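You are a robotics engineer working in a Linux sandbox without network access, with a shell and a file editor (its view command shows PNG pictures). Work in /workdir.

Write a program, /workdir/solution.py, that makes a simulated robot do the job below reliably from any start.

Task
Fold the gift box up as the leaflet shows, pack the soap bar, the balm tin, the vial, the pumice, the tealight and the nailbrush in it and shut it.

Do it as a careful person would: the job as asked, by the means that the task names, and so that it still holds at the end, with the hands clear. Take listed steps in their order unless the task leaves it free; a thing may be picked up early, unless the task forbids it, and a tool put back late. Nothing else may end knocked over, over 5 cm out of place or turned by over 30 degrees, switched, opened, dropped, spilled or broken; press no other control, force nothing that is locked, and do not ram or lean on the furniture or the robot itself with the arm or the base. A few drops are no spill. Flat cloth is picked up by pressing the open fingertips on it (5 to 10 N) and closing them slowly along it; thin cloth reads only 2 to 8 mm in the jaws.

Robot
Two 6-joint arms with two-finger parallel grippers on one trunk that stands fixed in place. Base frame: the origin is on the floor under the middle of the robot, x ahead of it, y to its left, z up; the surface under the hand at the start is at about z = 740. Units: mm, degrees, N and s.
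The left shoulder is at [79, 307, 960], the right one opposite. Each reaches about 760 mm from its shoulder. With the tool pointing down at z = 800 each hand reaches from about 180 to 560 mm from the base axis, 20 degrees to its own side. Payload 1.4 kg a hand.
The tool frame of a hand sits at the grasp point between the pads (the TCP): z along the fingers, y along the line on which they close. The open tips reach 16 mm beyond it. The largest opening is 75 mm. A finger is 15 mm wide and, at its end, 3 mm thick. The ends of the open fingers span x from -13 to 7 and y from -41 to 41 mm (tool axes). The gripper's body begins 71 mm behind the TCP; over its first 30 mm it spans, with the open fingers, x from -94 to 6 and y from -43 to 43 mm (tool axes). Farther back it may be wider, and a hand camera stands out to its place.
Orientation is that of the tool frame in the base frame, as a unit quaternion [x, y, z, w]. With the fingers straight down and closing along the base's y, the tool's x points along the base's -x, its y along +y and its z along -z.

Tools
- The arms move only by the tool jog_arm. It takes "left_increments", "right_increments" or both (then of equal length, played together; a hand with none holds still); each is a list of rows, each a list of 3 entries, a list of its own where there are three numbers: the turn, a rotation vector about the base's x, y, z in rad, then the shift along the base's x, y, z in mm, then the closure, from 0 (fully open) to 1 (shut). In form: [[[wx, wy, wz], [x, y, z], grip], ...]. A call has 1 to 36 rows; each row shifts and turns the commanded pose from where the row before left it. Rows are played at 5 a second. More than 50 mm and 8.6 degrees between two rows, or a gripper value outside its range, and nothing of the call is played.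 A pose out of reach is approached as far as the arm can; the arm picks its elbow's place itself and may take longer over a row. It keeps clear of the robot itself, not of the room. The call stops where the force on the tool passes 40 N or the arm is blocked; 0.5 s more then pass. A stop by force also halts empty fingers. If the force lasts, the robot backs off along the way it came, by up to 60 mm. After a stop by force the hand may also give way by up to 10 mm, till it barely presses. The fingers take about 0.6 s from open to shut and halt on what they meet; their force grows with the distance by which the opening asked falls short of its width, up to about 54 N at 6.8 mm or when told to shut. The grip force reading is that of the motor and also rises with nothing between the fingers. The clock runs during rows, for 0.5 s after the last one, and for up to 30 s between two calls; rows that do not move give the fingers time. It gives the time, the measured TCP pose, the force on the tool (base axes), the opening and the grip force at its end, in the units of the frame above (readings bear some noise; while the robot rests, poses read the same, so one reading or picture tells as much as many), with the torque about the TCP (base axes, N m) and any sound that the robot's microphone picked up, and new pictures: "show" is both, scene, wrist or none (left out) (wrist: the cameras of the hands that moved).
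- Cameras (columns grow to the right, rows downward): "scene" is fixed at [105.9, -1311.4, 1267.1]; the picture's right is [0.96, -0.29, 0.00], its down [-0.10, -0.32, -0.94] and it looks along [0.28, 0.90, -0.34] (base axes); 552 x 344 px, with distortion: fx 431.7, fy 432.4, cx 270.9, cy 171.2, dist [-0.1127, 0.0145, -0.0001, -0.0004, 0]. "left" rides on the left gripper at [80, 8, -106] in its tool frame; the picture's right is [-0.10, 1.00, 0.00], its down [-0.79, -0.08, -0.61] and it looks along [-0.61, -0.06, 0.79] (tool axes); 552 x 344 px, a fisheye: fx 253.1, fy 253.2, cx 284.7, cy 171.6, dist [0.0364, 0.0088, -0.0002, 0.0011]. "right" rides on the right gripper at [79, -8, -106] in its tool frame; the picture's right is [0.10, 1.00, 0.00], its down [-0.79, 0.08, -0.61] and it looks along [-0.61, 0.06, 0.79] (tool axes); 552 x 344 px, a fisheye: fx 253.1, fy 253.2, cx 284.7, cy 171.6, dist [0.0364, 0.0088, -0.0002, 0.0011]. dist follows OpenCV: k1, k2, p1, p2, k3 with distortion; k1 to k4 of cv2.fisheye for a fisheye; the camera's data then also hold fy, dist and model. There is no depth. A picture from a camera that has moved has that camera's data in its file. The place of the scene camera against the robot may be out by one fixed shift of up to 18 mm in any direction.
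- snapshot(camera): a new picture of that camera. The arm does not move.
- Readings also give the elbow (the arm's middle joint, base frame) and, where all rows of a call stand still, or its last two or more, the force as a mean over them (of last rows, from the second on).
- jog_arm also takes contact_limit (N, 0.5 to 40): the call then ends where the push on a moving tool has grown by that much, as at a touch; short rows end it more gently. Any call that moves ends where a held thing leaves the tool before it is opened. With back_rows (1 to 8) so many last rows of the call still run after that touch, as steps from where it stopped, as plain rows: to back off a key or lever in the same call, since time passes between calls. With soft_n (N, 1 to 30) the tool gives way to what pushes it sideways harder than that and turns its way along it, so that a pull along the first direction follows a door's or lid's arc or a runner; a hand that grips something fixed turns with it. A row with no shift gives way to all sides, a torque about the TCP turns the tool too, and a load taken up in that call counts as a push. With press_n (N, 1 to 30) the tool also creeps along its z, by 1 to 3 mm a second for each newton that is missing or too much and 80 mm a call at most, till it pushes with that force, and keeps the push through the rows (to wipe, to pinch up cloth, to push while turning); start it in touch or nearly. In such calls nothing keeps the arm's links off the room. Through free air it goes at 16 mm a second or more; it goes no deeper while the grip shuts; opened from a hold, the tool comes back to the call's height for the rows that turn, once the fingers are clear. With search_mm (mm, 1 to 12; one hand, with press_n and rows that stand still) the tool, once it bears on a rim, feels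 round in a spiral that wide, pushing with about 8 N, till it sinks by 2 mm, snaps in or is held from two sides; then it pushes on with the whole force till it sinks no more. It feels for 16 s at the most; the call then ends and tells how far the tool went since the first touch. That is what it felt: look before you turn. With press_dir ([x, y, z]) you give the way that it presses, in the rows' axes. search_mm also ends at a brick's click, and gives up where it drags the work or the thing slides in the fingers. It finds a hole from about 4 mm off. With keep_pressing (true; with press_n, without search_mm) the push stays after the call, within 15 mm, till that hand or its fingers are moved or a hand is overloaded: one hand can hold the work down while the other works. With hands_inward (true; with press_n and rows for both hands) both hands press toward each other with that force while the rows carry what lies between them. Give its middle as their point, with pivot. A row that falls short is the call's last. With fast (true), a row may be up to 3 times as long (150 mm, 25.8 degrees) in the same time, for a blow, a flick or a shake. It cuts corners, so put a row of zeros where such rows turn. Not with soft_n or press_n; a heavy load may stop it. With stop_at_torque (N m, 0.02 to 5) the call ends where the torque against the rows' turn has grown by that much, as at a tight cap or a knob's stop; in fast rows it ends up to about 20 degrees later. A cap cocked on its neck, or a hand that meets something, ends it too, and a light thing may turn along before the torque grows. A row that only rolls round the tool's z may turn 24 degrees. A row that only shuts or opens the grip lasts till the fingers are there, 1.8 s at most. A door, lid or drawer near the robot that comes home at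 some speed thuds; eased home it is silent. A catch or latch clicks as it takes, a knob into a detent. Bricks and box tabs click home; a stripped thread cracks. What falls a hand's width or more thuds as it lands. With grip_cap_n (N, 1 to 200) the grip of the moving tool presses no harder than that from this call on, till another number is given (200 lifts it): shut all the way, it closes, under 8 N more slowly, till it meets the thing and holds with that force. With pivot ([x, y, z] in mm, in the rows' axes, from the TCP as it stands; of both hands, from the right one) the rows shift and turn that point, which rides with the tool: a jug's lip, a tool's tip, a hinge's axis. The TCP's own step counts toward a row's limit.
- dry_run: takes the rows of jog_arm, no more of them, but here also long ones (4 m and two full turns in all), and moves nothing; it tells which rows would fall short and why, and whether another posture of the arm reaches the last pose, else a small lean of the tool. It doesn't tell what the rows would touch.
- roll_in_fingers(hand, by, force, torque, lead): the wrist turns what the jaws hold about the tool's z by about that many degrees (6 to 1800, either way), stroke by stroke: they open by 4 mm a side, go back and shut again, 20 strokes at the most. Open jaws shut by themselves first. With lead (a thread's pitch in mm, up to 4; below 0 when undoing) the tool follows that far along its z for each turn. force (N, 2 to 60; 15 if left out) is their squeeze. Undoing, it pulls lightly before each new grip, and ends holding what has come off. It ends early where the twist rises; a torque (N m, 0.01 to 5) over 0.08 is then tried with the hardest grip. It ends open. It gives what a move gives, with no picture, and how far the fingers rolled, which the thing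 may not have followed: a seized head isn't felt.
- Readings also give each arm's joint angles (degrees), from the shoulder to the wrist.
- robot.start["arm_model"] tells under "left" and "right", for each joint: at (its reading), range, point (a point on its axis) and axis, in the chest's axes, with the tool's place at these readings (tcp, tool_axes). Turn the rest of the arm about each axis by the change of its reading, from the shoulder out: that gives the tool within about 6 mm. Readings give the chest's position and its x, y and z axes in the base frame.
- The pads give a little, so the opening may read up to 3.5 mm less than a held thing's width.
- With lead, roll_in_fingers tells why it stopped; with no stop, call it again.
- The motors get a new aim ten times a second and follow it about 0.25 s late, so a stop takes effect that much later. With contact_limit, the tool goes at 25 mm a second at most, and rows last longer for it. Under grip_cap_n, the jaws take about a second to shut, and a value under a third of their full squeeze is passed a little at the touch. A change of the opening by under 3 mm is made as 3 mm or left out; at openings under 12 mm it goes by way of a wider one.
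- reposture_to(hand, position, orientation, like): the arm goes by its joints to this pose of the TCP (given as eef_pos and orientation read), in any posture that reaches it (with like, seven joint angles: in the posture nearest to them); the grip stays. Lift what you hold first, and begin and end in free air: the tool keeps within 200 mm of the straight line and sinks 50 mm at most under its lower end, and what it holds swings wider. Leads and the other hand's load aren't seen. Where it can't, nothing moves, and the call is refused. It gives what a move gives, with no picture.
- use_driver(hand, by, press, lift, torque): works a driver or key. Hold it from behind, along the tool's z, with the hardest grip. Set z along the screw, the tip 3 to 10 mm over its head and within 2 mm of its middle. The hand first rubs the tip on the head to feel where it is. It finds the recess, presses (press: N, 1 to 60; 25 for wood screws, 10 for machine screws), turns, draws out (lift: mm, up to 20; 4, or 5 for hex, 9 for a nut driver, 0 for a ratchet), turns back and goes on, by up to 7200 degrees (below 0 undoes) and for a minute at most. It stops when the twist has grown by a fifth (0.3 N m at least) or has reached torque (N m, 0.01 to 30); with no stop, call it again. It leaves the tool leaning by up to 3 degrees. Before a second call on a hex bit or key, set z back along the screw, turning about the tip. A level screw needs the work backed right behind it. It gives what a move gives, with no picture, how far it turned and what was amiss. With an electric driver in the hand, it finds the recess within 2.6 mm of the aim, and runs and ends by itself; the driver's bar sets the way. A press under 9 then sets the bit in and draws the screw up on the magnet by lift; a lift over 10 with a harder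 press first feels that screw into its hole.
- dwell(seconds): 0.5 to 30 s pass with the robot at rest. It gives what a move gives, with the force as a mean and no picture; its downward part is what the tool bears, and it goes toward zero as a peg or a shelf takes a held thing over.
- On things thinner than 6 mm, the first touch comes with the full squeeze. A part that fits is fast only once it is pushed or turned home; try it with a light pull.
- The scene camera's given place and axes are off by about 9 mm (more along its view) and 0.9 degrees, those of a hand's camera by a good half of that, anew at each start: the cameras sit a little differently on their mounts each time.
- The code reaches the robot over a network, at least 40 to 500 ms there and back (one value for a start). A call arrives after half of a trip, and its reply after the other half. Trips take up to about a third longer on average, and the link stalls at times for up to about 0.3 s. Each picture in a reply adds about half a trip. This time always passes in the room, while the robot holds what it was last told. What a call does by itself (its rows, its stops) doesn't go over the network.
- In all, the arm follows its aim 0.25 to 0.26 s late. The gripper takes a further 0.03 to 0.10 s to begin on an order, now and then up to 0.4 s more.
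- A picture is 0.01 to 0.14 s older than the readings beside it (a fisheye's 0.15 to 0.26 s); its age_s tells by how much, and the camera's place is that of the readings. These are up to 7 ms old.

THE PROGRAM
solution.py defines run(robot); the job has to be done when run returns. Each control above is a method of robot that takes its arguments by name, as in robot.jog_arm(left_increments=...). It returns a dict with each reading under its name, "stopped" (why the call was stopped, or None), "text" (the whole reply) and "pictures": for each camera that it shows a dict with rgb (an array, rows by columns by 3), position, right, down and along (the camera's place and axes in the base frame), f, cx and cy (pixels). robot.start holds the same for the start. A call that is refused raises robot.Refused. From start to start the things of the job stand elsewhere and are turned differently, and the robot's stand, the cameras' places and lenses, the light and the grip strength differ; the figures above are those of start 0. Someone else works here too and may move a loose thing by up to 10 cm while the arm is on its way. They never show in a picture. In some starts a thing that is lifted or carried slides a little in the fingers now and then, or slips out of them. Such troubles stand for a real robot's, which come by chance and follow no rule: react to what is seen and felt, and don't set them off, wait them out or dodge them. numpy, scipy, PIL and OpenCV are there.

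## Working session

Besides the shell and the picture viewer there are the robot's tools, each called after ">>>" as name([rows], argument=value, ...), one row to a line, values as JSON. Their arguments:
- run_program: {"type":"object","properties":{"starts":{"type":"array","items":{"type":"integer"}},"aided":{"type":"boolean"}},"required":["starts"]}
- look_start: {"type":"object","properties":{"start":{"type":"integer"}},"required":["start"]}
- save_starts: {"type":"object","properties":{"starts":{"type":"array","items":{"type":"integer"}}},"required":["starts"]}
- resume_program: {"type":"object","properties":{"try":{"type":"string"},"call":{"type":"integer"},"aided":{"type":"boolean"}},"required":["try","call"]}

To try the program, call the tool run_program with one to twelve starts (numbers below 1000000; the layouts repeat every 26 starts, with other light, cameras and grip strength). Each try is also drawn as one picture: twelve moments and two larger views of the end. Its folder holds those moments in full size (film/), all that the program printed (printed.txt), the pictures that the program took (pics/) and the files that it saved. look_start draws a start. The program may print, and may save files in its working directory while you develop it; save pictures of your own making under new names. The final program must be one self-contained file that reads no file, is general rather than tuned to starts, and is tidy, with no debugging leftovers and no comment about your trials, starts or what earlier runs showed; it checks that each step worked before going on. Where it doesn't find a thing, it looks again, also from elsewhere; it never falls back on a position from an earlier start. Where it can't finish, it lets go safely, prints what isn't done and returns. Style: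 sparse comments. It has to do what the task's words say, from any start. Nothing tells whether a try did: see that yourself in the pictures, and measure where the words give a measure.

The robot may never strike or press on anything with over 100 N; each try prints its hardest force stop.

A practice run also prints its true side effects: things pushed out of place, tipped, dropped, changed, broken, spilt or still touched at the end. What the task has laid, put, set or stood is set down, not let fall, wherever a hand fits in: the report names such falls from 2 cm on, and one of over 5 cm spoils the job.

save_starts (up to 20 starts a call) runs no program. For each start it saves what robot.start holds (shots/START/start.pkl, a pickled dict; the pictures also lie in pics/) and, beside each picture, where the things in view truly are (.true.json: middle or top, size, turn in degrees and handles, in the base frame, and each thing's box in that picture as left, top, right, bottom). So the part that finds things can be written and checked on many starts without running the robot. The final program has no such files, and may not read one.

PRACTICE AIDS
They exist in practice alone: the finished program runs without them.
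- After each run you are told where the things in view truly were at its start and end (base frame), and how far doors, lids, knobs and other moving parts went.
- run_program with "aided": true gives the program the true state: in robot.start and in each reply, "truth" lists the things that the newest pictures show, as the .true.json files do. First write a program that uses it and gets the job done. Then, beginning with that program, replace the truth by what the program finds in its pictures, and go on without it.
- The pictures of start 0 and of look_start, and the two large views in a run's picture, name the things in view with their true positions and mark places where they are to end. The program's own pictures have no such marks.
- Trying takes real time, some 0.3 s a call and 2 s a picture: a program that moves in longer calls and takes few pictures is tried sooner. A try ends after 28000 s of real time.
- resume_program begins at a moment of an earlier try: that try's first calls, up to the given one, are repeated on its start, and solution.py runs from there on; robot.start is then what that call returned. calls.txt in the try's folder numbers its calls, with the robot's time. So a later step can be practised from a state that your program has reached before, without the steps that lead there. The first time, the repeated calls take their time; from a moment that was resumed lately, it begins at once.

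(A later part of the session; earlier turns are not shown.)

```bash
cd /workdir && sed -n 1,290p src/h_fold.py
```

```text
# ---------------------------------------------------------------- folding

TAG = {1: "L", -1: "R"}
SIDE = 49.4


def grasp(name, u, v, way, flip):
    """A grip on a panel by its faces: the fingertips at the flat place (u, v), pointing along the heading way."""
    z, y = vec(cos(way), sin(way), 0), vec(0, 0, flip)
    return name, vec(u, v, CARD / 2), np.array([np.cross(y, z), y, z]).T


def upright_grasp(name, s, u, w, lean, facing=1):
    """A grip from above on a side or an ear, w over the table, leaning toward +u, the slanted edge facing +u or -u."""
    return grasp(name + TAG[s], u, s * (104.9 + w), -s * (90 + lean), -s * facing)


def gripping(hold, shape, back=0.0, grip=None):
    name, at, R = hold
    Q, t = fold_frames(shape)[name]
    return Aim(Q @ (at - back * R[:, 2]) + t, Q @ R, TIP, grip, shape=shape)


def carried(aim, Q, about, shift=(0, 0, 0)):
    return aim._replace(at=Q @ (aim.at - about) + about + shift, R=Q @ aim.R)


def prying(s, u, e, a, along=0, across=0, out=0, up=0):
    """A fingertip's corner on a side's edge at the angle a, the hand rocked toward +u (e = 1) or -u as the edge rises."""
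    roll, yaw, lean = (np.interp(a, (0, 2.5, 4.5, 7), turns) for turns in ((-2, 8, 16, 23), (5, 5, -1, -1), (8, 8, 14, 18)))
    ray, normal = vec(0, s * cos(a), sin(a)), vec(0, -s * sin(a), cos(a))
    return Aim(vec(u, s * 106.4, 0.5 + up) + (SIDE + out) * ray, rx(-s * lean) @ rz(s * e * yaw) @ ry(e * roll) @ DOWN,
               vec(7.5 * e - 0.5, s * 25, 16), closure(50), across * normal - along * ray)


def springs_to(held):
    """Where a crease comes to rest after it was held at an angle."""
    return max(0.0, 0.62 * held - 5.5)


class Folder(Surveyor):
    def arm_at(self, s):
        return self.left if s > 0 else self.right

    def shape(self, **angles):
        return {**self.angles, **angles}

    def pry(self, arm, u, e):
        """Lift a flat side's edge with one corner of a fingertip, rocking the tip so that its other corner stays low."""
        def rocked(*step, **more):
            return prying(arm.side, u, e, *step, **more)

        def braced(aims, step, **options):
            drags = [self.pressing._replace(push=self.pressing.push - 0.3 * aim.push * (1, 1, 0)) for aim in aims]
            self.together({arm: aims, self.holder: drags}, step, **options)

        def drawn_in(aim):
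            p, R = self.to_box(*arm.pose())
            return arm.side * (aim.at - p - R @ aim.point)[1] if self.robot else 0

        self.move(arm, [rocked(0, out=6, up=h) for h in (16, 5)], 14, rest=1)
        self.settle(arm)
        self.move(arm, [rocked(0, 0, -0.5, out=6), rocked(0, 1, -1), rocked(0, 3, -2), rocked(0, 5, -1.5)], 3, rest=1)
        self.tell("squeezed", arm, rocked(0).point)
        for stage in (((1, 5, -0.7), (2.5, 5.5, 0), (4.5, 6.5, 0.7)), ((7, 7, 2.3), (10, 7, 4.2)), ((15, 7, 4.8), (25, 7, 5), (38, 6.5, 5))):
            aims = [rocked(*step) for step in stage]
            braced(aims, 3, rest=1)
            self.tell(f"pried {drawn_in(aims[-1]):.0f}", arm, aims[-1].point)
            if drawn_in(aims[-1]) > 14:
                braced([rocked(stage[-1][0], out=-10, up=16), rocked(0, out=8, up=30)], 8)
                return False
        braced([rocked(26, 2, 1), rocked(20, out=8), rocked(20, out=12, up=8)], 6)
        return True

    def fold_side(self, s):
        """Pry a side up a little, get a finger under it and swing it well past upright."""
        arm, name, out = self.arm_at(s), "side" + TAG[s], vec(0, s, 0)

        def finger(r, a=0, up=0, along=0, across=0):
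            R, ray, normal = tool(0, lean, s * 12), out * cos(a) + UP * sin(a), UP * cos(a) - out * sin(a)
            return Aim(vec(u, s * 106.4, 0.5 + up) + r * ray, R, low_corner(R, s * 25), closure(50), across * normal - along * ray)

        def swing(a, force):
            return finger(38, a, across=force)._replace(shape=self.shape(**{name: a}))

        def rocking(u, e):
            return [prying(s, u, e, 0, out=8, up=62), prying(s, u, e, 0, 5), prying(s, u, e, 10, 7, 4), prying(s, u, e, 38, 7, 5)]

        def outline(option):
            nonlocal lean
            lean = option
            return rocking(u, e) + [swing(90, 3), swing(165, 9)]

        u, e = self.choose(arm, by_cost(((20, 0, -20, -40, -55), 0, 1), ((-1, 1), -1, 8)), rocking, enough=10)
        lean, = self.prepare(arm, by_cost((range(-45, 16, 5), 10 * e, 1)), outline, [(u, -s * 28), (u, -s * 45)], 18)
        self.note(arm, (0, (u, e), None))
        if self.angles[name] < 13 and not any(self.pry(arm, u + shift, e) for shift in (0, 4, -4, 0)):
            raise Trouble("the finger slips off the side's edge")
        self.move(arm, [finger(SIDE + 6, up=h) for h in (14, 1)], 8)
        self.move(arm, [finger(SIDE, a, -14, 7 - a / 10, 4.2) for a in np.linspace(21, 70, 7)], 7)
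        self.tell("up", arm, swing(0, 0).point)
        self.move(arm, [swing(a, a / 18) for a in range(75, 166, 15)], 10)
        self.wait(6)
        self.tell("over", arm)
        bent = np.linalg.norm(arm.pushing(swing(0, 0).point)) > 7
        self.move(arm, [swing(a, f) for a, f in ((145, 2), (120, 0), (95, 0), (75, 0))] + [finger(15, up=68)], 16)
        if bent:
            self.angles.update({name: 90, "fear" + TAG[s]: -18, "bear" + TAG[s]: -18})

    def astride(self, hold, shape, width, back=0.0):
        """The grip for a shape, opened and shifted so that the panel as it stands is midway between the fingers."""
        (name, at, R), aim = hold, gripping(hold, shape, back, closure(width))
        Q, t = fold_frames(self.angles)[name]
        across = [(Q @ (at + R @ (x, 0, -h)) + t - aim.at) @ aim.R[:, 1] for x, h in ((7, 0), (-8, 0), (7, 24), (-32, 24))]
        return aim._replace(at=aim.at + aim.R[:, 1] * (max(across) + min(across)) / 2)

    def take_hold(self, holds, shape, width=60, back=42):
        """Grip panels {arm: grasp}, which brings them to the shape."""
        for arm, hold in holds.items():
            self.travel(arm, self.astride(hold, shape, width, back), alone=bool(self.other(arm).exit), rest=0)
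        self.together({arm: [self.astride(hold, shape, width)] for arm, hold in holds.items()}, 10, rest=1)
        self.settle(*holds, within=3)
        self.together({arm: [self.astride(hold, shape, 24), gripping(hold, shape, grip=closure(14)), gripping(hold, shape, grip=SHUT)]
                       for arm, hold in holds.items()}, 5, rest=2)
        for arm, hold in holds.items():
            arm.hold = gripping(hold, shape)
            arm.exit = [self.astride(hold, shape, 45), self.astride(hold, shape, 45, back)]
        for arm, hold in holds.items():
            self.tell("hold " + hold[0], arm)
            self.expect(arm, 0.8, 13, "the card")

    def hold_sides(self, arms, options, moves=lambda: ()):
        """Grip each arm's own side by the first option (u, lean, ...) that lets it carry the box through moves(...)."""
        shape = self.shape(sideL=88, sideR=88)

        def room(arm, u, lean, *rest):
            hold = upright_grasp("side", arm.side, u, 18, lean)
            aim = gripping(hold, shape, grip=SHUT)
            aims = [self.astride(hold, shape, 60, 42), aim] + [carried(aim, *move)._replace(shape=FLAT) for move in moves(*rest)]
            ears = self.gap_to_box(self.fingers(aim, closure(45)), shape, ("floor", hold[0]))
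            return min(12, ears + 2, self.rate(arm, aims, least=2)[0])

        best = -np.inf, None
        for option in options:
            best = max(best, (min(room(arm, *option) for arm in arms), option), key=lambda b: b[0])
            if best[0] >= 12:
                break
        self.note(arms[0], (max(best[0], -99), best[1], None))
        self.need(arms[0], best[0])
        self.leave(*arms)
        self.take_hold({arm: upright_grasp("side", arm.side, best[1][0], 18, best[1][1]) for arm in arms}, shape)
        self.angles.update({"side" + TAG[arm.side]: 89.0 for arm in arms})
        return best[1][2:]

    def box_gap(self, box):
        """How far the box at a place keeps from all else on the table."""
        P = rim_points(fold_frames(self.angles), RIM[::2])[0] @ rz(box[2]).T + (*box[:2], TABLE)
        balls = np.c_[P, np.zeros(len(P))]
        lying = [block for block in self.blocks.values() if block is not TRUNK and not self.in_tray(vec(*block.at, TABLE))]
        return min(gap_to_blocks(balls, lying), gap_to_blocks(balls[P[:, 2] > TABLE + 10], [TRUNK]), P[:, 0].min() - 110)

    def box_way(self, goal):
        """Places to slide the box through to a goal, or None."""
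        least = min(5, self.box_gap(self.box) - 1)
        for *shift, part in by_cost(((-30, -15, 0), 0, 1), ((-30, -15, 0, 15, 30), 0, 1), ((0, 0.5, 1), 0.5, 20)):
            via = np.r_[(self.box + goal)[:2] / 2 + shift, self.box[2] + part * (goal - self.box)[2]]
            way = [*np.linspace(self.box, via, 5)[1:], *np.linspace(via, goal, 5)[1:]]
            if all(self.box_gap(box) > least for box in way):
                return way

    def slide_box(self, way):
        moves = [(rz(box[2] - self.box[2]), np.zeros(3), self.to_box(vec(*box[:2], TABLE))[0]) for box in way]
        arms = list(self.arms.values())
        self.hold_sides(arms, by_cost(((-20, 0), 0, 0.5), ((-40, -25, -10, 5), -10, 1)), lambda: moves[1::2])
        self.together({arm: [carried(arm.hold, *move) for move in moves] for arm in arms}, 8, rest=2)
        self.box = way[-1]
        self.settle(*arms)
        self.leave(*arms)

    def make_room(self, x, steps, enough, slack):
        """Slide the box toward x ahead, in the middle, till one of the steps has room; gives that step and whether the box moved."""
        def cost(box):
            return np.linalg.norm((box - (x, 0, 0)) * (1, 0.4, 2))

        grid = by_cost((x + np.arange(-40, 41, 5), x, 1), (range(-180, 181, 10), 0, 0.4), (range(-20, 21, 5), 0, 2))
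        free = (box for box in grid if self.box_gap(box) > 6 and self.box_way(box))
        first, tried, best = next(free, self.box), [], (-np.inf, None, None)
        for box in chain([self.box] if cost(self.box) < cost(first) + slack else [], [first], free, [self.box]):
            if len(tried) < 12 and all(np.abs((box - other) / (9, 25, 4)).max() > 1 for other in tried) or box is self.box:
                tried.append(box)
                for step in steps:
                    best = max(best, (self.rehearse(step, box), box, step), key=lambda b: b[0])
                    self.tell(f"rehearsed {box} {best[0]:.0f}")
                    if best[0] >= enough:
                        break
            if best[0] >= enough or len(tried) >= 12:
                break
        room, box, step = best
        if step is None:
            raise Trouble("there is no place on the table where the hands have room")
        moved = box is not self.box
        if moved:
            self.slide_box(self.box_way(box))
        return step, moved

    def tilt(self, e):
        """With both sides in the hands, rock the tray over its front (e = -1) or back crease, so the table bends that wall."""
        def move(a, ahead):
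            return ry(e * a), vec(e * 76.6, 0, CARD / 2), vec(np.interp(a, (5, 50), (0, ahead)), 0, 0)

        if e < 0:
            options = by_cost(((-15, 0, 15), 0, 0.2), ((0, 10, 20), 10, 0.3), ((55, 65, 70, 75), 75, 2), ((40, 70, 100), 40, 0.1))
        else:
            options = by_cost(((-15, 0, 15), 0, 0.2), ((-45, -35, -25), -30, 0.3), ((32, 36, 40, 44), 42, 2), ((0,), 0, 0))
        arms = list(self.arms.values())
        top, ahead = self.hold_sides(arms, options, lambda top, ahead: [move(a, ahead) for a in np.linspace(0, top, 4)[1:]])
        angles = np.linspace(0, top, 7)
        self.together({arm: [carried(arm.hold, *move(a, ahead))._replace(push=-1.5 * UP) for a in angles[1:]] for arm in arms}, 5)
        self.wait(5)
        self.tell("tilted", self.right)
        self.together({arm: [carried(arm.hold, *move(a, ahead)) for a in angles[-2::-1]] for arm in arms}, 6, rest=2)
        self.angles["front" if e < 0 else "back"] = springs_to(top)
        self.leave(*arms)

    def fold_ear(self, s, e, most, end):
        """Turn an ear in by strokes of the wrist, far enough that it springs back to the angle end."""
        arm, name = self.arm_at(s), ("fear" if e < 0 else "bear")
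        others = self.balls(self.other(arm))

        def shape(a):
            return self.shape(**{name + TAG[s]: a, "side" + TAG[s]: 88})

        def hold(facing, lean):
            return upright_grasp(name, s, e * (73.2 + (32 if facing == e else 46)), 32, e * lean, facing)

        def opening(a):
            return 50 if a > 70 else 65

        def stroke(facing, lean):
            """The first and last angle in reach."""
            g, start = hold(facing, lean), self.angles[name + TAG[s]]

            def fits(a, *backs):
                aims = [self.astride(g, shape(a), opening(a), back) for back in backs] + [gripping(g, shape(a), grip=SHUT)]
                return self.rate(arm, aims, others, least=4)[0] > 4

            first = last = next((a for a in start + np.arange(0, 31, 5) if fits(a, 32, 0)), None)
            while last is not None and last < most and fits(min(most, last + 5)):
                last = min(most, last + 5)
            return (-1 if first is None else last - 0.1 * abs(lean) - 0.1 * (first - start)), first, last, facing, lean

        for _ in range(3):
            score, first, last, *option = max(stroke(facing, lean) for facing in (e, -e) for lean in (0, -12, 12))
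            self.note(arm, (score, (first or 0, last or 0, *option), None))
            if score < self.angles[name + TAG[s]] + 20:
                break
            g = hold(*option)
            self.take_hold({arm: g}, shape(first), opening(first), 32)
            self.tell("ear", arm)
            self.move(arm, [gripping(g, shape(a)) for a in np.linspace(first, last, 2 + int((last - first) / 12))[1:]], 6)
            self.wait(5 if last > most - 8 else 2)
            self.tell("held", arm)
            self.expect(arm, 0.8, 6, "the ear")
            rest = max(first, min(end, springs_to(last) + 6))
            self.move(arm, [gripping(g, shape(a)) for a in np.linspace(last, rest, 6)[1:]], 6)
            self.angles[name + TAG[s]] = min(end, springs_to(last))
            arm.exit = [self.astride(g, shape(rest), 32, back) for back in (0, 32)]
            self.leave(arm)
            self.tell("off")
            if last > most - 8:
                return
        raise Trouble("an ear is out of reach")

    def roll_front(self, arm):
        """Push the front wall up, then roll the inner wall over the ears between the fingers."""
        def axes(lean_u, lean_v):
            R = tool(-90 * arm.side, lean_u, arm.side * lean_v)
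            return R, np.sign(R[0, 1])

        def raising(a, f, v, lean_u, lean_v, gap=0):
            (R, inward), shape = axes(lean_u * max(0, 1 - a / 90), lean_v), self.shape(front=a)
            at = on_panel(shape, "inner", -180.5, v, 0.5) - (gap, 0, 0)
            return Aim(at, R, vec(-0.5, inward * 5.3, 3), SHUT, f * vec(cos(15), 0, sin(15)), shape)

        def jaws(outer, inner, w, push, v, lean_u, lean_v):
            R, inward = axes(0, lean_v)
            width = max(0, inner - outer)
            return Aim(vec(inner, v, w), R, low_corner(R, inward * (width / 2 + 1e-3)), closure(width), push)
```

```bash
cd /workdir && sed -n 290,540p src/h_fold.py
```

```text
            return Aim(vec(inner, v, w), R, low_corner(R, inward * (width / 2 + 1e-3)), closure(width), push)

        def rolling(a, f, *option):
            top = np.clip(a - 12, a / 2, 90)
            shape = self.shape(front=90, top=top, inner=a - top)
            Q, t = fold_frames(shape)["inner"]
            u, _, w = Q @ vec(-166, 0, 0) + t - (np.interp(a, (80, 100), (3, 0)), 0, 0)
            return jaws(np.interp(a, (30, 75), (-82, -89)), u, w, f * vec(max(0, Q[0, 2]), 0, Q[2, 2]), *option)._replace(shape=shape)

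        start = self.angles["front"]

        def outline(*option):
            outside = raising(start, 0, *option, gap=8)
            return [outside._replace(at=outside.at + 25 * UP), outside, raising(60, 3, *option),
                    rolling(10, 5, *option), rolling(90, 7, *option), rolling(170, 7, *option)]

        options = by_cost((arm.side * vec(20, 40, 59), 50 * arm.side, 0.2), ((-10, 0, 10, 22), -10, 1), ((0, 12), 0, 1))
        option = self.prepare(arm, options, outline, [(20, -arm.side * 45), (45, -arm.side * 60)], 18)
        self.move(arm, outline(*option)[1:2] + [raising(start, 0, *option)], 8)
        self.move(arm, [raising(a, 3.5 - a / 60, *option) for a in np.linspace(start + 5, 90, 7)], 7, rest=2)
        self.tell("front up", arm)
        self.move(arm, [rolling(a, 4.5, *option) for a in range(15, 106, 15)], 5)
        self.tell("rolling", arm, rolling(105, 0, *option).point)
        self.insist(arm, [jaws(outer, -35, w, -f * UP, *option) for outer, w, f in ((-87, 32, 7), (-81, 19, 8), (-78.5, 8, 8), (-78.5, 8, 2))], 5, rest=1)
        self.tell(f"rolled w{arm.width:.1f}", arm)
        for inner in (-46, -58):
            self.insist(arm, [jaws(-78.3, inner, 7, -2 * UP, *option)], 3, rest=2)
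            self.tell(f"closing w{arm.width:.1f}", arm)
        pinch = jaws(-73.3, -73.3, 7, 0 * UP, *option)
        self.insist(arm, [pinch], 3, rest=3)
        self.tell(f"pinched w{arm.width:.1f}", arm)
        self.expect(arm, 5.5, 12, "the doubled wall")
        self.angles.update(front=90, top=90, inner=90, sideL=90, sideR=90, fearL=90, fearR=90)
        self.lock_front(arm, pinch._replace(point=pinch.point * (1, 0, 1)))

    def lock_front(self, arm, pinch):
        """While one hand pinches the rolled wall, the other presses it down till its tabs click into the floor."""
        other, clicks = self.other(arm), self.clicks

        def aims(v, yaw, lean):
            R, at = tool(other.side * yaw, 0, other.side * lean), vec(-71.5, other.side * v, 52)
            return [Aim(at + 40 * UP, R, TIP, SHUT), Aim(at + 7 * UP, R), Aim(at, R, push=-3 * UP), Aim(at, R, push=-20 * UP)]

        options = by_cost(((40, 60, 80), 60, 0.3), ((-50, -25, 0, 25, 50), 0, 0.4), ((5, 15, 25, 35), 10, 0.8))
        down = aims(*self.choose(other, options, aims, enough=10, avoid=self.balls(arm, grip=closure(20))))
        self.travel(other, down[0], alone=True)
        self.move(other, down[1:2], 10, rest=1)
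        self.settle(other)
        self.move(other, down[2:], 4, rest=1)
        self.tell("pressed", other)
        for grip, cap in ((SHUT, 7), (closure(16), 7), (SHUT, 25), (SHUT, 7), (closure(16), 7), (SHUT, 200), (SHUT, 7)):
            if self.robot and self.clicks > clicks and cap > 7:
                break
            self.insist(arm, [pinch._replace(grip=grip)], 3, rest=5, grip_cap_n=cap)
            self.tell(f"eased w{arm.width:.1f}", other)
        self.move(arm, [pinch._replace(grip=closure(36))], rest=2, grip_cap_n=200)
        self.tell("open", other)
        self.move(other, down[2::-1], 8)
        if self.robot and self.clicks == clicks:
            raise Trouble("the front wall's tabs do not click")
        self.move(arm, [pinch._replace(at=pinch.at + 60 * UP, grip=None)], 14)

    def hold_wall(self, arm, avoid, shapes, force=5):
        """Grip the front wall or the hand's own side, clear of the other arm's sweep, and bear down on it."""
        def hold(wall, along, lean):
            if wall:
                return upright_grasp("side", arm.side, along, 20, -lean)
            name, at, R = grasp("front", -76.6 - 20, -arm.side * along, -arm.side * lean, arm.side)
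            return name, at + (0, 0, 3.3), R

        def aims(*option):
            g = hold(*option)
            fingers = self.fingers(gripping(g, self.angles), closure(45))
            held = ("floor", g[0]) if option[0] else ("floor", "front", "top", "inner", "fearL", "fearR")
            clear = min(self.gap_to_box(fingers, shape, held) for shape in shapes) > 6
            return [gripping(g, self.angles, 44 / cos(option[2]), closure(45)), gripping(g, self.angles, 0, SHUT)] if clear else []

        options = by_cost(((0, 1), 1, 5), ((-75, -60, -45, -30, -15), -45, 0.3), ((0, 15, 30, 45, 55), 15, 0.6))
        best = max(((min(room, 14), -k, o) for k, o in enumerate(options)
                    for room in [self.rate(arm, aims(*o), avoid, shapes, 2)[0]]), key=lambda b: b[:2])
        self.note(arm, (best[0], best[2], None))
        self.need(arm, best[0])
        self.take_hold({arm: hold(*best[2])}, self.angles, 45, 44 / cos(best[2][2]))
        self.move(arm, [arm.hold._replace(push=-force * UP)])
        arm.exit.insert(0, arm.hold)

    def raise_lid(self, arm):
        """Slip the fingers under a wing from the side and swing the back wall and the lid up."""
        s, name = arm.side, "wing" + TAG[arm.side]

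        def push(a, f, yaw, lean_u, lean_v, out=0):
            lid = np.interp(a, (0, 98, 135), (0, 8, 45))
            shape, R = self.shape(back=a - lid, lid=lid), tool(s * yaw, lean_u, s * lean_v)
            Q, t = fold_frames(shape)[name]
            at = Q @ vec(205, s * 126, 0) + t
            X = (at + FINGER_SKIN @ R.T - t) @ Q
            at = at - Q[:, 2] * X[outside(name, X[:, :2]) < 0, 2].max() + (0, s * out, 0)
            return Aim(np.maximum(at, (0, -np.inf, 5)), R, TIP, SHUT, f * (Q[:, 2] - vec(0, s * max(0, cos(a)), 0)), shape)

        start = self.angles["back"] + self.angles["lid"]

        def outline(*pose):
            under = push(start - 5, 0, *pose, out=28)
            return [under._replace(at=under.at + (0, s * 12, 50), shape=None), under._replace(shape=None),
                    *[push(a, 1.5, *pose) for a in (start, 60, 90, 126)]]

        pose = self.choose(arm, by_cost((range(-60, 41, 20), 0, 0.3), ((-15, 0, 15), 0, 1), ((35, 45, 55), 45, 1)), outline)
        aims = outline(*pose)
        self.note(arm, (self.rate(arm, aims)[0], pose, None))
        self.leave(arm)
        self.travel(arm, aims[0])
        self.hold_wall(self.other(arm), self.rate(arm, aims)[1], [aim.shape for aim in aims[2:]])
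        self.move(arm, [aims[1]._replace(at=aims[1].at + 12 * UP)], 12, rest=1)
        self.settle(arm)
        self.move(arm, [aims[1], push(start - 5, 0, *pose)], 4)
        self.tell("under", arm)
        self.move(arm, [push(a, 2.5, *pose) for a in np.linspace(start + 10, 126, 10)], 9)
        self.wait(10)
        self.tell("lid", arm)
        self.move(arm, [push(a, 0, *pose) for a in (110, 90, 70, 50)] + [push(50, 0, *pose, out=45)], 14)
        self.angles.update(back=44, lid=12)
        self.tell("off")

    def hooking(self, hold, depth, shape):
        """Come down astride a panel of the leaning lid, draw it up to the shape with the rear finger, and grip it."""
        end, aims = gripping(hold, shape, grip=SHUT), []
        for t in np.linspace(0, 1, 5):
            now = gripping(hold, {n: a + t * (shape[n] - a) for n, a in self.angles.items()})
            width, at = 56 - 32 * t, now.at + depth * (end.R - now.R)[:, 2]
            aims.append(now._replace(at=at, R=end.R, point=TIP + (0, np.sign(end.R[0, 1]) * width / 2, 0), grip=closure(width)))
        behind = aims[0]._replace(at=aims[0].at + (14, 0, 0))
        return [behind._replace(at=behind.at + (depth + 22) * UP), behind, *aims[1:], end._replace(grip=closure(14)), end]

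    def turn_lid_panel(self, arm, options, make):
        """Grip a wing or the flap and carry it through shapes, while the other hand holds the tray."""
        def outline(*option):
            hold, depth, shapes = make(*option)
            return self.hooking(hold, depth, shapes[0]) + [gripping(hold, shape, grip=SHUT) for shape in shapes[1:]]

        option = self.choose(arm, options, outline, enough=9)
        (hold, depth, shapes), aims = make(*option), outline(*option)
        self.note(arm, (self.rate(arm, aims)[0], option, None))
        self.leave(self.other(arm))
        self.travel(arm, aims[0])
        self.hold_wall(self.other(arm), self.rate(arm, aims)[1], [shapes[0], shapes[-1]])
        self.move(arm, aims[1:2], 10, rest=1)
        self.move(arm, aims[2:8], 8, rest=2)
        self.tell("caught", arm)
        self.expect(arm, 0.8, 6, "the card")
        self.move(arm, aims[8:], 6)
        self.wait(5)
        self.tell("held", arm)
        self.expect(arm, 0.8, 6, "the card")
        name = hold[0]
        self.angles[name] = springs_to(shapes[-1][name])
        loose = {**shapes[-1], name: self.angles[name] + 4}
        self.move(arm, [gripping(hold, {**loose, name: a}) for a in np.linspace(shapes[-1][name], loose[name], 5)[1:]], 6)
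        self.move(arm, [gripping(hold, loose, grip=closure(24))], rest=2)
        end = gripping(hold, self.angles)._replace(R=gripping(hold, loose).R)
        arm.exit = [end._replace(grip=closure(34)), end._replace(at=end.at - 45 * end.R[:, 2])]
        self.leave(arm)
        self.tell("off")

    def fold_wing(self, s):
        name = "wing" + TAG[s]

        def make(tilt, lid):
            shapes = [self.shape(**{name: a}, back=80, lid=lid) for a in np.linspace(0, 146, 9)]
            return grasp(name, 234, s * 130, 180 + s * tilt, -s), 18, shapes

        self.turn_lid_panel(self.arm_at(s), by_cost(((32, 40, 48), 40, 1), ((10, 20, 30), 15, 0.5)), make)

    def bend_flap(self, arm):
        def make(top, v, tilt, flip, first, last):
            path = np.linspace((min(85, first - 18), max(18, first - 85), 0), (last - 8, 8, top), 9)
            shapes = [self.shape(back=back, lid=lid, flap=flap) for back, lid, flap in path]
            return grasp("flap", 284, arm.side * v, 180 + arm.side * tilt, flip), 26, shapes

        self.turn_lid_panel(arm, by_cost(((115, 125, 135), 135, 3), ((0, 35), 35, 0.1), ((-15, 0, 15), 0, 0.3), ((-1, 1), 0, 0),
                                         ((95, 105, 115), 105, 0.4), ((38, 48, 58), 52, 0.6)), make)

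    def shut_lid(self, arm):
        """Draw the lid over with one finger, pinch the flap in with the other, and press the lid home."""
        start, s = min(165, self.angles["back"] + self.angles["lid"]), arm.side
        upright = start + 1, min(157, start + 1.22 * (90 - self.angles["back"]))

        def push(a, f, v, slant, width=60, gap=0, slope=None):
            back = np.interp(a, (start, max(upright)), (self.angles["back"], 90))
            shape = self.shape(back=back, lid=a - back)
            Q, t = fold_frames(shape)["lid"]
            slope = slope or np.interp(a, (60, 90, 103, 142, 157, 170), (62, 52, 40, 38, 66, 53))
            R = ry(slope) @ rz(-s * slant * np.interp(a, (142, 157), (1, 0))) @ np.array([(0, s, 0), (0, 0, s), (1, 0, 0)]).T
            over = np.interp(a, (103, 142), (16, 26))
            point, u = (vec(-0.5, s * width / 2, 16 - over), 270.5) if a < 142 else (vec(-0.5, s * width / 2, 16), 270.5 - over)
            down = np.interp(a, (start, start + 30, start + 45), (0.5, 1, 3)) * np.interp(a, (120, 150), (1, 0)) * (gap == 0)
            return Aim(Q @ vec(u, s * v, 0) + t + R @ (0, s * min(8, gap), min(0, 8 - gap)), R, point, closure(width), f * Q[:, 2] - down * Q[:, 0], shape)

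        held = np.linspace(start, np.clip(start + 40, 105, 125), 7) if start < 120 else [start]
        free = [a for a in (112, 122, 132, 142, 150, 157) if a > held[-1] + 3]
        tuck = max(start, 157)

        def outline(*option):
            return [push(start, 0, *option, gap=60), *[push(a, 2, *option) for a in (*held, *free[-3::2])],
                    push(169, 3, *option, 20), push(180, 15, *option, slope=86)]

        def behind(aim):
            p, R = self.to_box(*arm.pose())
            return (p + R @ aim.point - aim.at)[2] if self.robot else 0

        option = self.choose(arm, by_cost(((15, 30, 45), 35, 0.3), ((0, 15, 30), 15, 0.5)), outline)
        aims = outline(*option)
        self.note(arm, (self.rate(arm, aims)[0], option, None))
        self.travel(arm, aims[0])
        if len(held) > 1:
            self.hold_wall(self.other(arm), self.rate(arm, aims[:len(held) + 1])[1], [aims[1].shape, aims[len(held)].shape])
        self.move(arm, [push(start, 0, *option, gap=8)], 9)
        self.move(arm, [push(start, 0, *option)], 4, rest=1)
        self.tell("on", arm, aims[1].point)
        self.move(arm, [push(a, min(1.5, (a - start) / 15), *option) for a in held], 7, rest=1)
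        self.tell("drawn", arm, aims[len(held)].point)
        self.angles = aims[len(held)].shape
        self.park(self.other(arm))
        self.move(arm, [push(a, 1.8, *option) for a in free], 5, rest=2)
        for _ in range(3):
            pinch = push(tuck, 1.5, *option, 19)
            self.tell("over", arm, push(tuck, 1.5, *option).point)
            self.insist(arm, [push(tuck, 1.5, *option, 34)._replace(push=vec(0.5, 0, -1.5)), pinch._replace(grip=closure(18))], 4, rest=3, grip_cap_n=25)
            self.tell("pinched", arm, pinch.point)
            low = push(169, 2, *option, 19)._replace(grip=closure(18))
            self.insist(arm, [push(163, 2, *option, 19)._replace(grip=closure(18)), low], 4, rest=2)
            self.tell(f"low {behind(low):.0f}", arm, pinch.point)
            if behind(low) < 6:
                break
            self.insist(arm, [push(tuck - 4, 1, *option, 19)._replace(grip=closure(18)), push(tuck, 1.5, *option)], 5, rest=2)
        else:
            raise Trouble("the flap catches on the front wall")
        for a, f, width, slope in ((170, 2.5, 34, 72), (171, 2.5, 60, 86), (176, 3, 60, 86), (180, 5, 60, 86), (180, 14, 60, 86)):
            aim = push(a, f, *option, width, slope=slope)
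            self.insist(arm, [aim], 5, rest=2, grip_cap_n=200)
            self.tell(f"{a} {f} {behind(aim):.0f}", arm, aim.point)
            if behind(aim) > 12:
                raise Trouble("the lid does not go down")
        self.wait(5)
        self.angles.update(back=90, lid=90)
        self.move(arm, [push(180, 0, *option, gap=h, slope=86) for h in (0, 20, 70)], 5)
        self.tell("off", arm, aim.point)

    def tell(self, *a):
        pass
```

```bash
cd /workdir && cat src/g_look.py src/j_job.py src/z_run.py
```

```text
# ---------------------------------------------------------------- looking

# The table as a grid of cells: rows along x, columns along y.
CELL = 4.0
GRID = np.stack(np.meshgrid(np.arange(0, 1000, CELL), np.arange(-760, 760, CELL), indexing="ij"), -1)
# A hand picture with the joint angles that it was taken at.
Shot = namedtuple("Shot", "arm q pic")
# Views of the blank in postures like those of the work: target u and v, distance, yaw, pitch and sideways lean.
BLANK_VIEWS = ((60, 0, 340, -70, 0, 0), (-110, -30, 220, -105, 0, 0), (0, 60, 220, -35, 0, 35),
               (200, 0, 240, 0, 30, 0), (170, 60, 240, 0, 15, 30), (0, 60, 220, 105, 0, 0))


def from_above(pic, camera, xy, z):
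    """A picture's colours at places on a level plane, and which of them it shows from steeply enough."""
    d = np.concatenate([xy, np.full(xy.shape[:-1] + (1,), z)], -1) - camera[0]
    uv = pic.pixels(d @ camera[1])
    rgb = cv2.remap(cv2.GaussianBlur(pic.rgb, (0, 0), 0.7), *uv.astype(np.float32).transpose(2, 0, 1), cv2.INTER_LINEAR)
    return rgb, pic.holds(uv) & (uv[..., 1] < 245) & (unit(d)[..., 2] < -0.42)


def stamp(outlines, yaw, size):
    """Outlines turned by yaw and drawn as grid cells round the middle of a square."""
    mask = np.zeros((2 * size + 1,) * 2, np.uint8)
    for outline in outlines:
        cv2.fillPoly(mask, [np.rint(16 * ((outline @ rz(yaw)[:2, :2].T)[:, ::-1] / CELL + size)).astype(np.int32)], 1, shift=4)
    return mask


def best_match(votes, outlines, yaws):
    """Where outlines lie on cells that vote for them, with a rim of cells against: (share of agreement, place and yaw)."""
    size, found = int(max(np.linalg.norm(o, axis=1).max() for o in outlines) / CELL) + 8, []
    for yaw in yaws:
        mask = stamp(outlines, yaw, size)
        kernel = 2.0 * mask - cv2.dilate(mask, np.ones((13, 13)))
        score = cv2.filter2D(votes.astype(np.float32), -1, kernel, borderType=cv2.BORDER_CONSTANT) / np.abs(kernel).sum()
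        found.append((score.max(), vec(*GRID[np.unravel_index(score.argmax(), score.shape)], yaw)))
    return max(found, key=lambda f: f[0])


class Looker(Mover):
    """Finds things with the hands' cameras."""

    def __init__(self, robot):
        super().__init__(robot)
        self.shots = []
        self.balance = {hand: white_balance(robot.start["pictures"][hand]) for hand in HANDS}

    def photograph(self, arm, goal=None):
        if goal is not None:
            self.travel(arm, goal, 0.0)
        self.wait(1.3)
        pic = develop(self.robot.snapshot(camera=arm.name)["pictures"][arm.name], self.balance[arm.name])
        self.shots.append(Shot(arm, arm.q - BACKLASH * arm.trend, pic))
        return pic

    def votes(self, judge, z=TABLE):
        """The mean over the pictures of what judge says of each cell's colour; 0 is no opinion."""
        total, count = 0.0, 1e-6
        for arm, q, pic in self.shots:
            rgb, shown = from_above(pic, arm.camera(q=q), GRID, z)
            vote = judge(rgb, pic) * shown
            total, count = total + vote, count + np.abs(vote)
        return total / count

    def view_aim(self, arm, target, far, yaw, pitch, lean=0.0):
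        """An aim from which the hand's camera has a point of the box frame in the clear part of its picture."""
        out = heading(self.to_world(target)[0] - arm.points[0]) - self.box[2]
        R = rz(out) @ ry(-pitch) @ rx(-arm.side * lean) @ rz(yaw) @ DOWN
        return Aim(target - far * R @ arm.mount[1] @ unit(vec(0, -0.3, 1)), R, arm.mount[0], 0.0)

    def view(self, arm, target, far, yaw, pitch, lean=0, shun=()):
        """The possible view that is nearest to the one asked for, and its yaw."""
        def aims(far, yaw, pitch, lean):
            aim = self.view_aim(arm, target, far, yaw, pitch, lean)
            if any(abs(yaw - y) < 40 for y in shun) or aim.at[2] - target[2] < 0.55 * far:
                return []
            fingers = self.fingers(aim)
            return [aim] if min(self.gap_to_box(fingers, self.angles), self.gap_to_room(fingers)) > 25 else []

        other = self.other(arm)
        views = by_cost((far + vec(-40, 0, 60), far, 0.3), (range(-105, 106, 35), yaw, 0.4), (range(-15, 46, 15), pitch, 1),
                        (np.unique([0, lean / 2, lean]), lean, 1.2))
        view = self.choose(arm, views, aims, enough=20, avoid=self.balls(other) if other.exit else None)
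        return aims(*view)[0], view[1]

    def find_box(self):
        """Look over the table till the box is seen."""
        self.shots, frames = [], fold_frames(self.angles)
        outlines = [(flat @ frames[name][0].T + frames[name][1])[:, :2] for name, flat in BORDERS.items()]
        for inward, lift, pitch in ((38, 10, 0), (15, 0, 10), (55, 0, 20)):
            for arm in self.arms.values():
                self.learn_mount(arm, self.photograph(arm, vec(inward, lift, 85, 95 - lift - pitch, 90, 0)))
                self.photograph(arm, vec(inward - 45, lift, 85, 90 - lift - pitch, 90, 0))
            votes = self.votes(lambda rgb, pic: is_card(rgb) - 1.0 * is_ground(rgb))
            share, box = best_match(votes, outlines, range(-90, 91, 5))
            if share > 0.45:
                self.box = box
                self.forget_box(12, 3)
                return
        raise Trouble("the box is not to be seen")

    def calibrate(self):
        """Learn each arm's errors from views of the flat blank."""
        for arm in self.arms.values():
            s, good, bad = arm.side, 0, 0
            for u, v, far, yaw, pitch, lean in BLANK_VIEWS * 2:
                pic = self.photograph(arm, self.view(arm, vec(u, s * v, 0), far, s * yaw, pitch, lean)[0])
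                self.learn_mount(arm, pic)
                good, bad = (good + 1, 0) if self.see_box(arm, pic) else (good, bad + 1)
                self.saw(arm, pic, {})
                if good == len(BLANK_VIEWS):
                    break
                if bad == 2:
                    self.find_box()
            else:
                raise Trouble(f"the {arm.name} hand's camera does not make out the flat box")

    def look(self, arm, target, loose, far=330, mm=10, deg=4):
        """Find the box's place and its loose creases (name: spread), from another side if need be."""
        if not self.other(arm).exit:
            self.park(self.other(arm))
        tried = []
        for attempt in range(5):
            if attempt == 3:
                self.find_box()
                self.park(self.other(arm))
                tried, mm, deg = [], 20, 6
            aim, yaw = self.view(arm, target, far, -35 * arm.side, 0, shun=tried)
            pic, before, fits = self.photograph(arm, aim), self.belief, []
            tried.append(yaw)
            for afresh in (False, True):
                if afresh:
                    self.glimpse_box(arm, pic, loose, mm, deg)
                self.forget_box(6, 2)
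                fit = self.see_box(arm, pic, {name: 4 for name in loose})
                if fit and fit["share"] > 0.7 - 0.06 * attempt:
                    fits.append((fit["count"] * fit["share"], fit, self.belief))
                self.belief = before
            if fits:
                _, self.last_fit, self.belief = max(fits, key=lambda f: f[0])
            self.saw(arm, pic, loose)
            if fits:
                return self.last_fit
        raise Trouble("the box does not look as it should")

    def saw(self, *a):
        pass


# ---------------------------------------------------------------- the job


class Job(Packer):
    def attempt(self, act):
        """Gives the trouble that an act ran into, if any."""
        try:
            act()
        except Trouble as trouble:
            self.tell("TROUBLE " + str(trouble))
            self.back_off()
            return trouble

    def repeat(self, act, done, look=None, tries=4):
        """Act and look till the step is done."""
        self.margin = 0
        for _ in range(tries):
            trouble = self.attempt(act)
            if look and self.attempt(look):
                look()
            if done(trouble):
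                return
        raise trouble or Trouble("it did not come out as it should")

    def near_first(self):
        return (1, -1) if self.box[1] > 0 else (-1, 1)

    def look_at_side(self, s):
        side, front, back = (name + TAG[s] for name in ("side", "fear", "bear"))
        self.leave(self.left, self.right)
        fit = self.look(self.arm_at(s), vec(0, s * 30, 0), {side: 6 if self.angles[side] > 78 else 45, front: 10, back: 10}, 300)
        self.angles[front] = self.angles[back] = self.angles[min(front, back, key=fit["spread"].get)]

    def look_at_tray(self, arm=None, **loose):
        arm = arm or self.arm_at(self.near_first()[0])
        self.look(arm, vec(0, 0, 15), {"sideL": 6, "sideR": 6, **loose} if self.angles["front"] < 70 else loose, 300)

    def look_at_lid(self, arm=None, **loose):
        self.look(arm or self.arm_at(self.near_first()[0]), vec(70, 0, 50), {"back": 8, "lid": 8, **loose}, 310)

    def where_room(self, x, steps, look, enough=7, slack=25):
        step, moved = self.make_room(x, steps, enough, slack)
        if moved:
            look()
        step(self)

    def with_either(self, method):
        return [lambda job, s=s: method(job, job.arm_at(s)) for s in self.near_first()]

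    def raise_sides(self):
        self.look(self.right, vec(0, 0, 0), {}, 300)
        for s in (-1, 1):
            self.repeat(partial(self.fold_side, s), lambda failed: self.angles["side" + TAG[s]] > 78, partial(self.look_at_side, s))

    def fold_ears(self):
        def fold(job, s, e):
            job.hold_still(job.arm_at(-s))
            job.fold_ear(s, e, *((154, 94) if e > 0 else (148, 85)))

        for e, x in ((1, 350), (-1, 380)):
            for s in (-1, 1):
                self.repeat(partial(self.where_room, x, [partial(fold, s=s, e=e)], self.look_at_tray, 2, 15), lambda failed: not failed,
                            partial(self.look_at_tray, self.arm_at(s)))

    def hold_still(self, arm):
        if not arm.exit:
            self.hold_sides([arm], by_cost(((0,), 0, 0), ((-25, -10, 5), -10, 1)))

    def bend_front(self):
        self.repeat(partial(self.where_room, 385, [partial(Job.tilt, e=-1)], self.look_at_tray, 7, 10), lambda failed: self.angles["front"] > 16,
                    partial(self.look_at_tray, front=15))

    def fold_front(self):
        self.repeat(partial(self.where_room, 385, self.with_either(Job.roll_front), partial(self.look_at_tray, front=5)), lambda failed: not failed,
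                    lambda: (self.leave(self.left, self.right), self.look_at_tray(front=25)))

    def bend_back(self):
        self.repeat(partial(self.where_room, 360, [partial(Job.tilt, e=1)], self.look_at_tray, 7, 40), lambda failed: self.angles["back"] > 9,
                    partial(self.look_at_lid, back=12, lid=3))

    def raise_back(self):
        self.repeat(partial(self.where_room, 340, self.with_either(Job.raise_lid), self.look_at_lid, 6, 10),
                    lambda failed: self.angles["back"] + self.angles["lid"] > 42, partial(self.look_at_lid, back=20))

    def fold_wings(self):
        for s in (-1, 1):
            name = "wing" + TAG[s]
            self.repeat(partial(self.where_room, 340, [partial(Job.fold_wing, s=s)], self.look_at_lid, 5), lambda failed: self.angles[name] > 70,
                        partial(self.look_at_lid, self.arm_at(s), **{name: 25}))

    def fold_flap(self):
        self.repeat(partial(self.where_room, 340, self.with_either(Job.bend_flap), self.look_at_lid), lambda failed: not failed,
                    lambda: (self.leave(self.left, self.right), self.look_at_lid(flap=20)))

    def pack_all(self):
        for name in sorted(THINGS, key=lambda n: (self.spots[n].at[1] > 0, self.spots[n].at[0])):
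            self.repeat(partial(self.pack, name), lambda failed: name in self.packed, tries=7)

    def shut(self):
        self.repeat(partial(self.where_room, 340, self.with_either(Job.shut_lid), self.look_at_lid, 4),
                    lambda failed: self.angles["back"] + self.angles["lid"] > 170, partial(self.look_at_lid, back=20, lid=40))

    def stand_clear(self):
        for arm in self.arms.values():
            try:
                self.park(arm)
            except Trouble:
                self.back_off()


STEPS = {
    "find the box and the things": Job.survey, "fold up the sides": Job.raise_sides, "fold in the ears": Job.fold_ears,
    "fold up the front wall": Job.bend_front, "roll the wall over the ears": Job.fold_front,
    "bend the back wall": Job.bend_back, "raise the lid": Job.raise_back, "fold the wings": Job.fold_wings, "fold the flap": Job.fold_flap,
    "pack the things": Job.pack_all, "shut the lid": Job.shut,
}


def run(robot):
    job, left = Job(robot), list(STEPS)
    try:
        for step in STEPS.values():
            step(job)
            left.pop(0)
    except (Trouble, robot.Refused) as trouble:
        print(f"Not done: {', '.join(left)} ({trouble})")
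        job.back_off()
    job.stand_clear()
```

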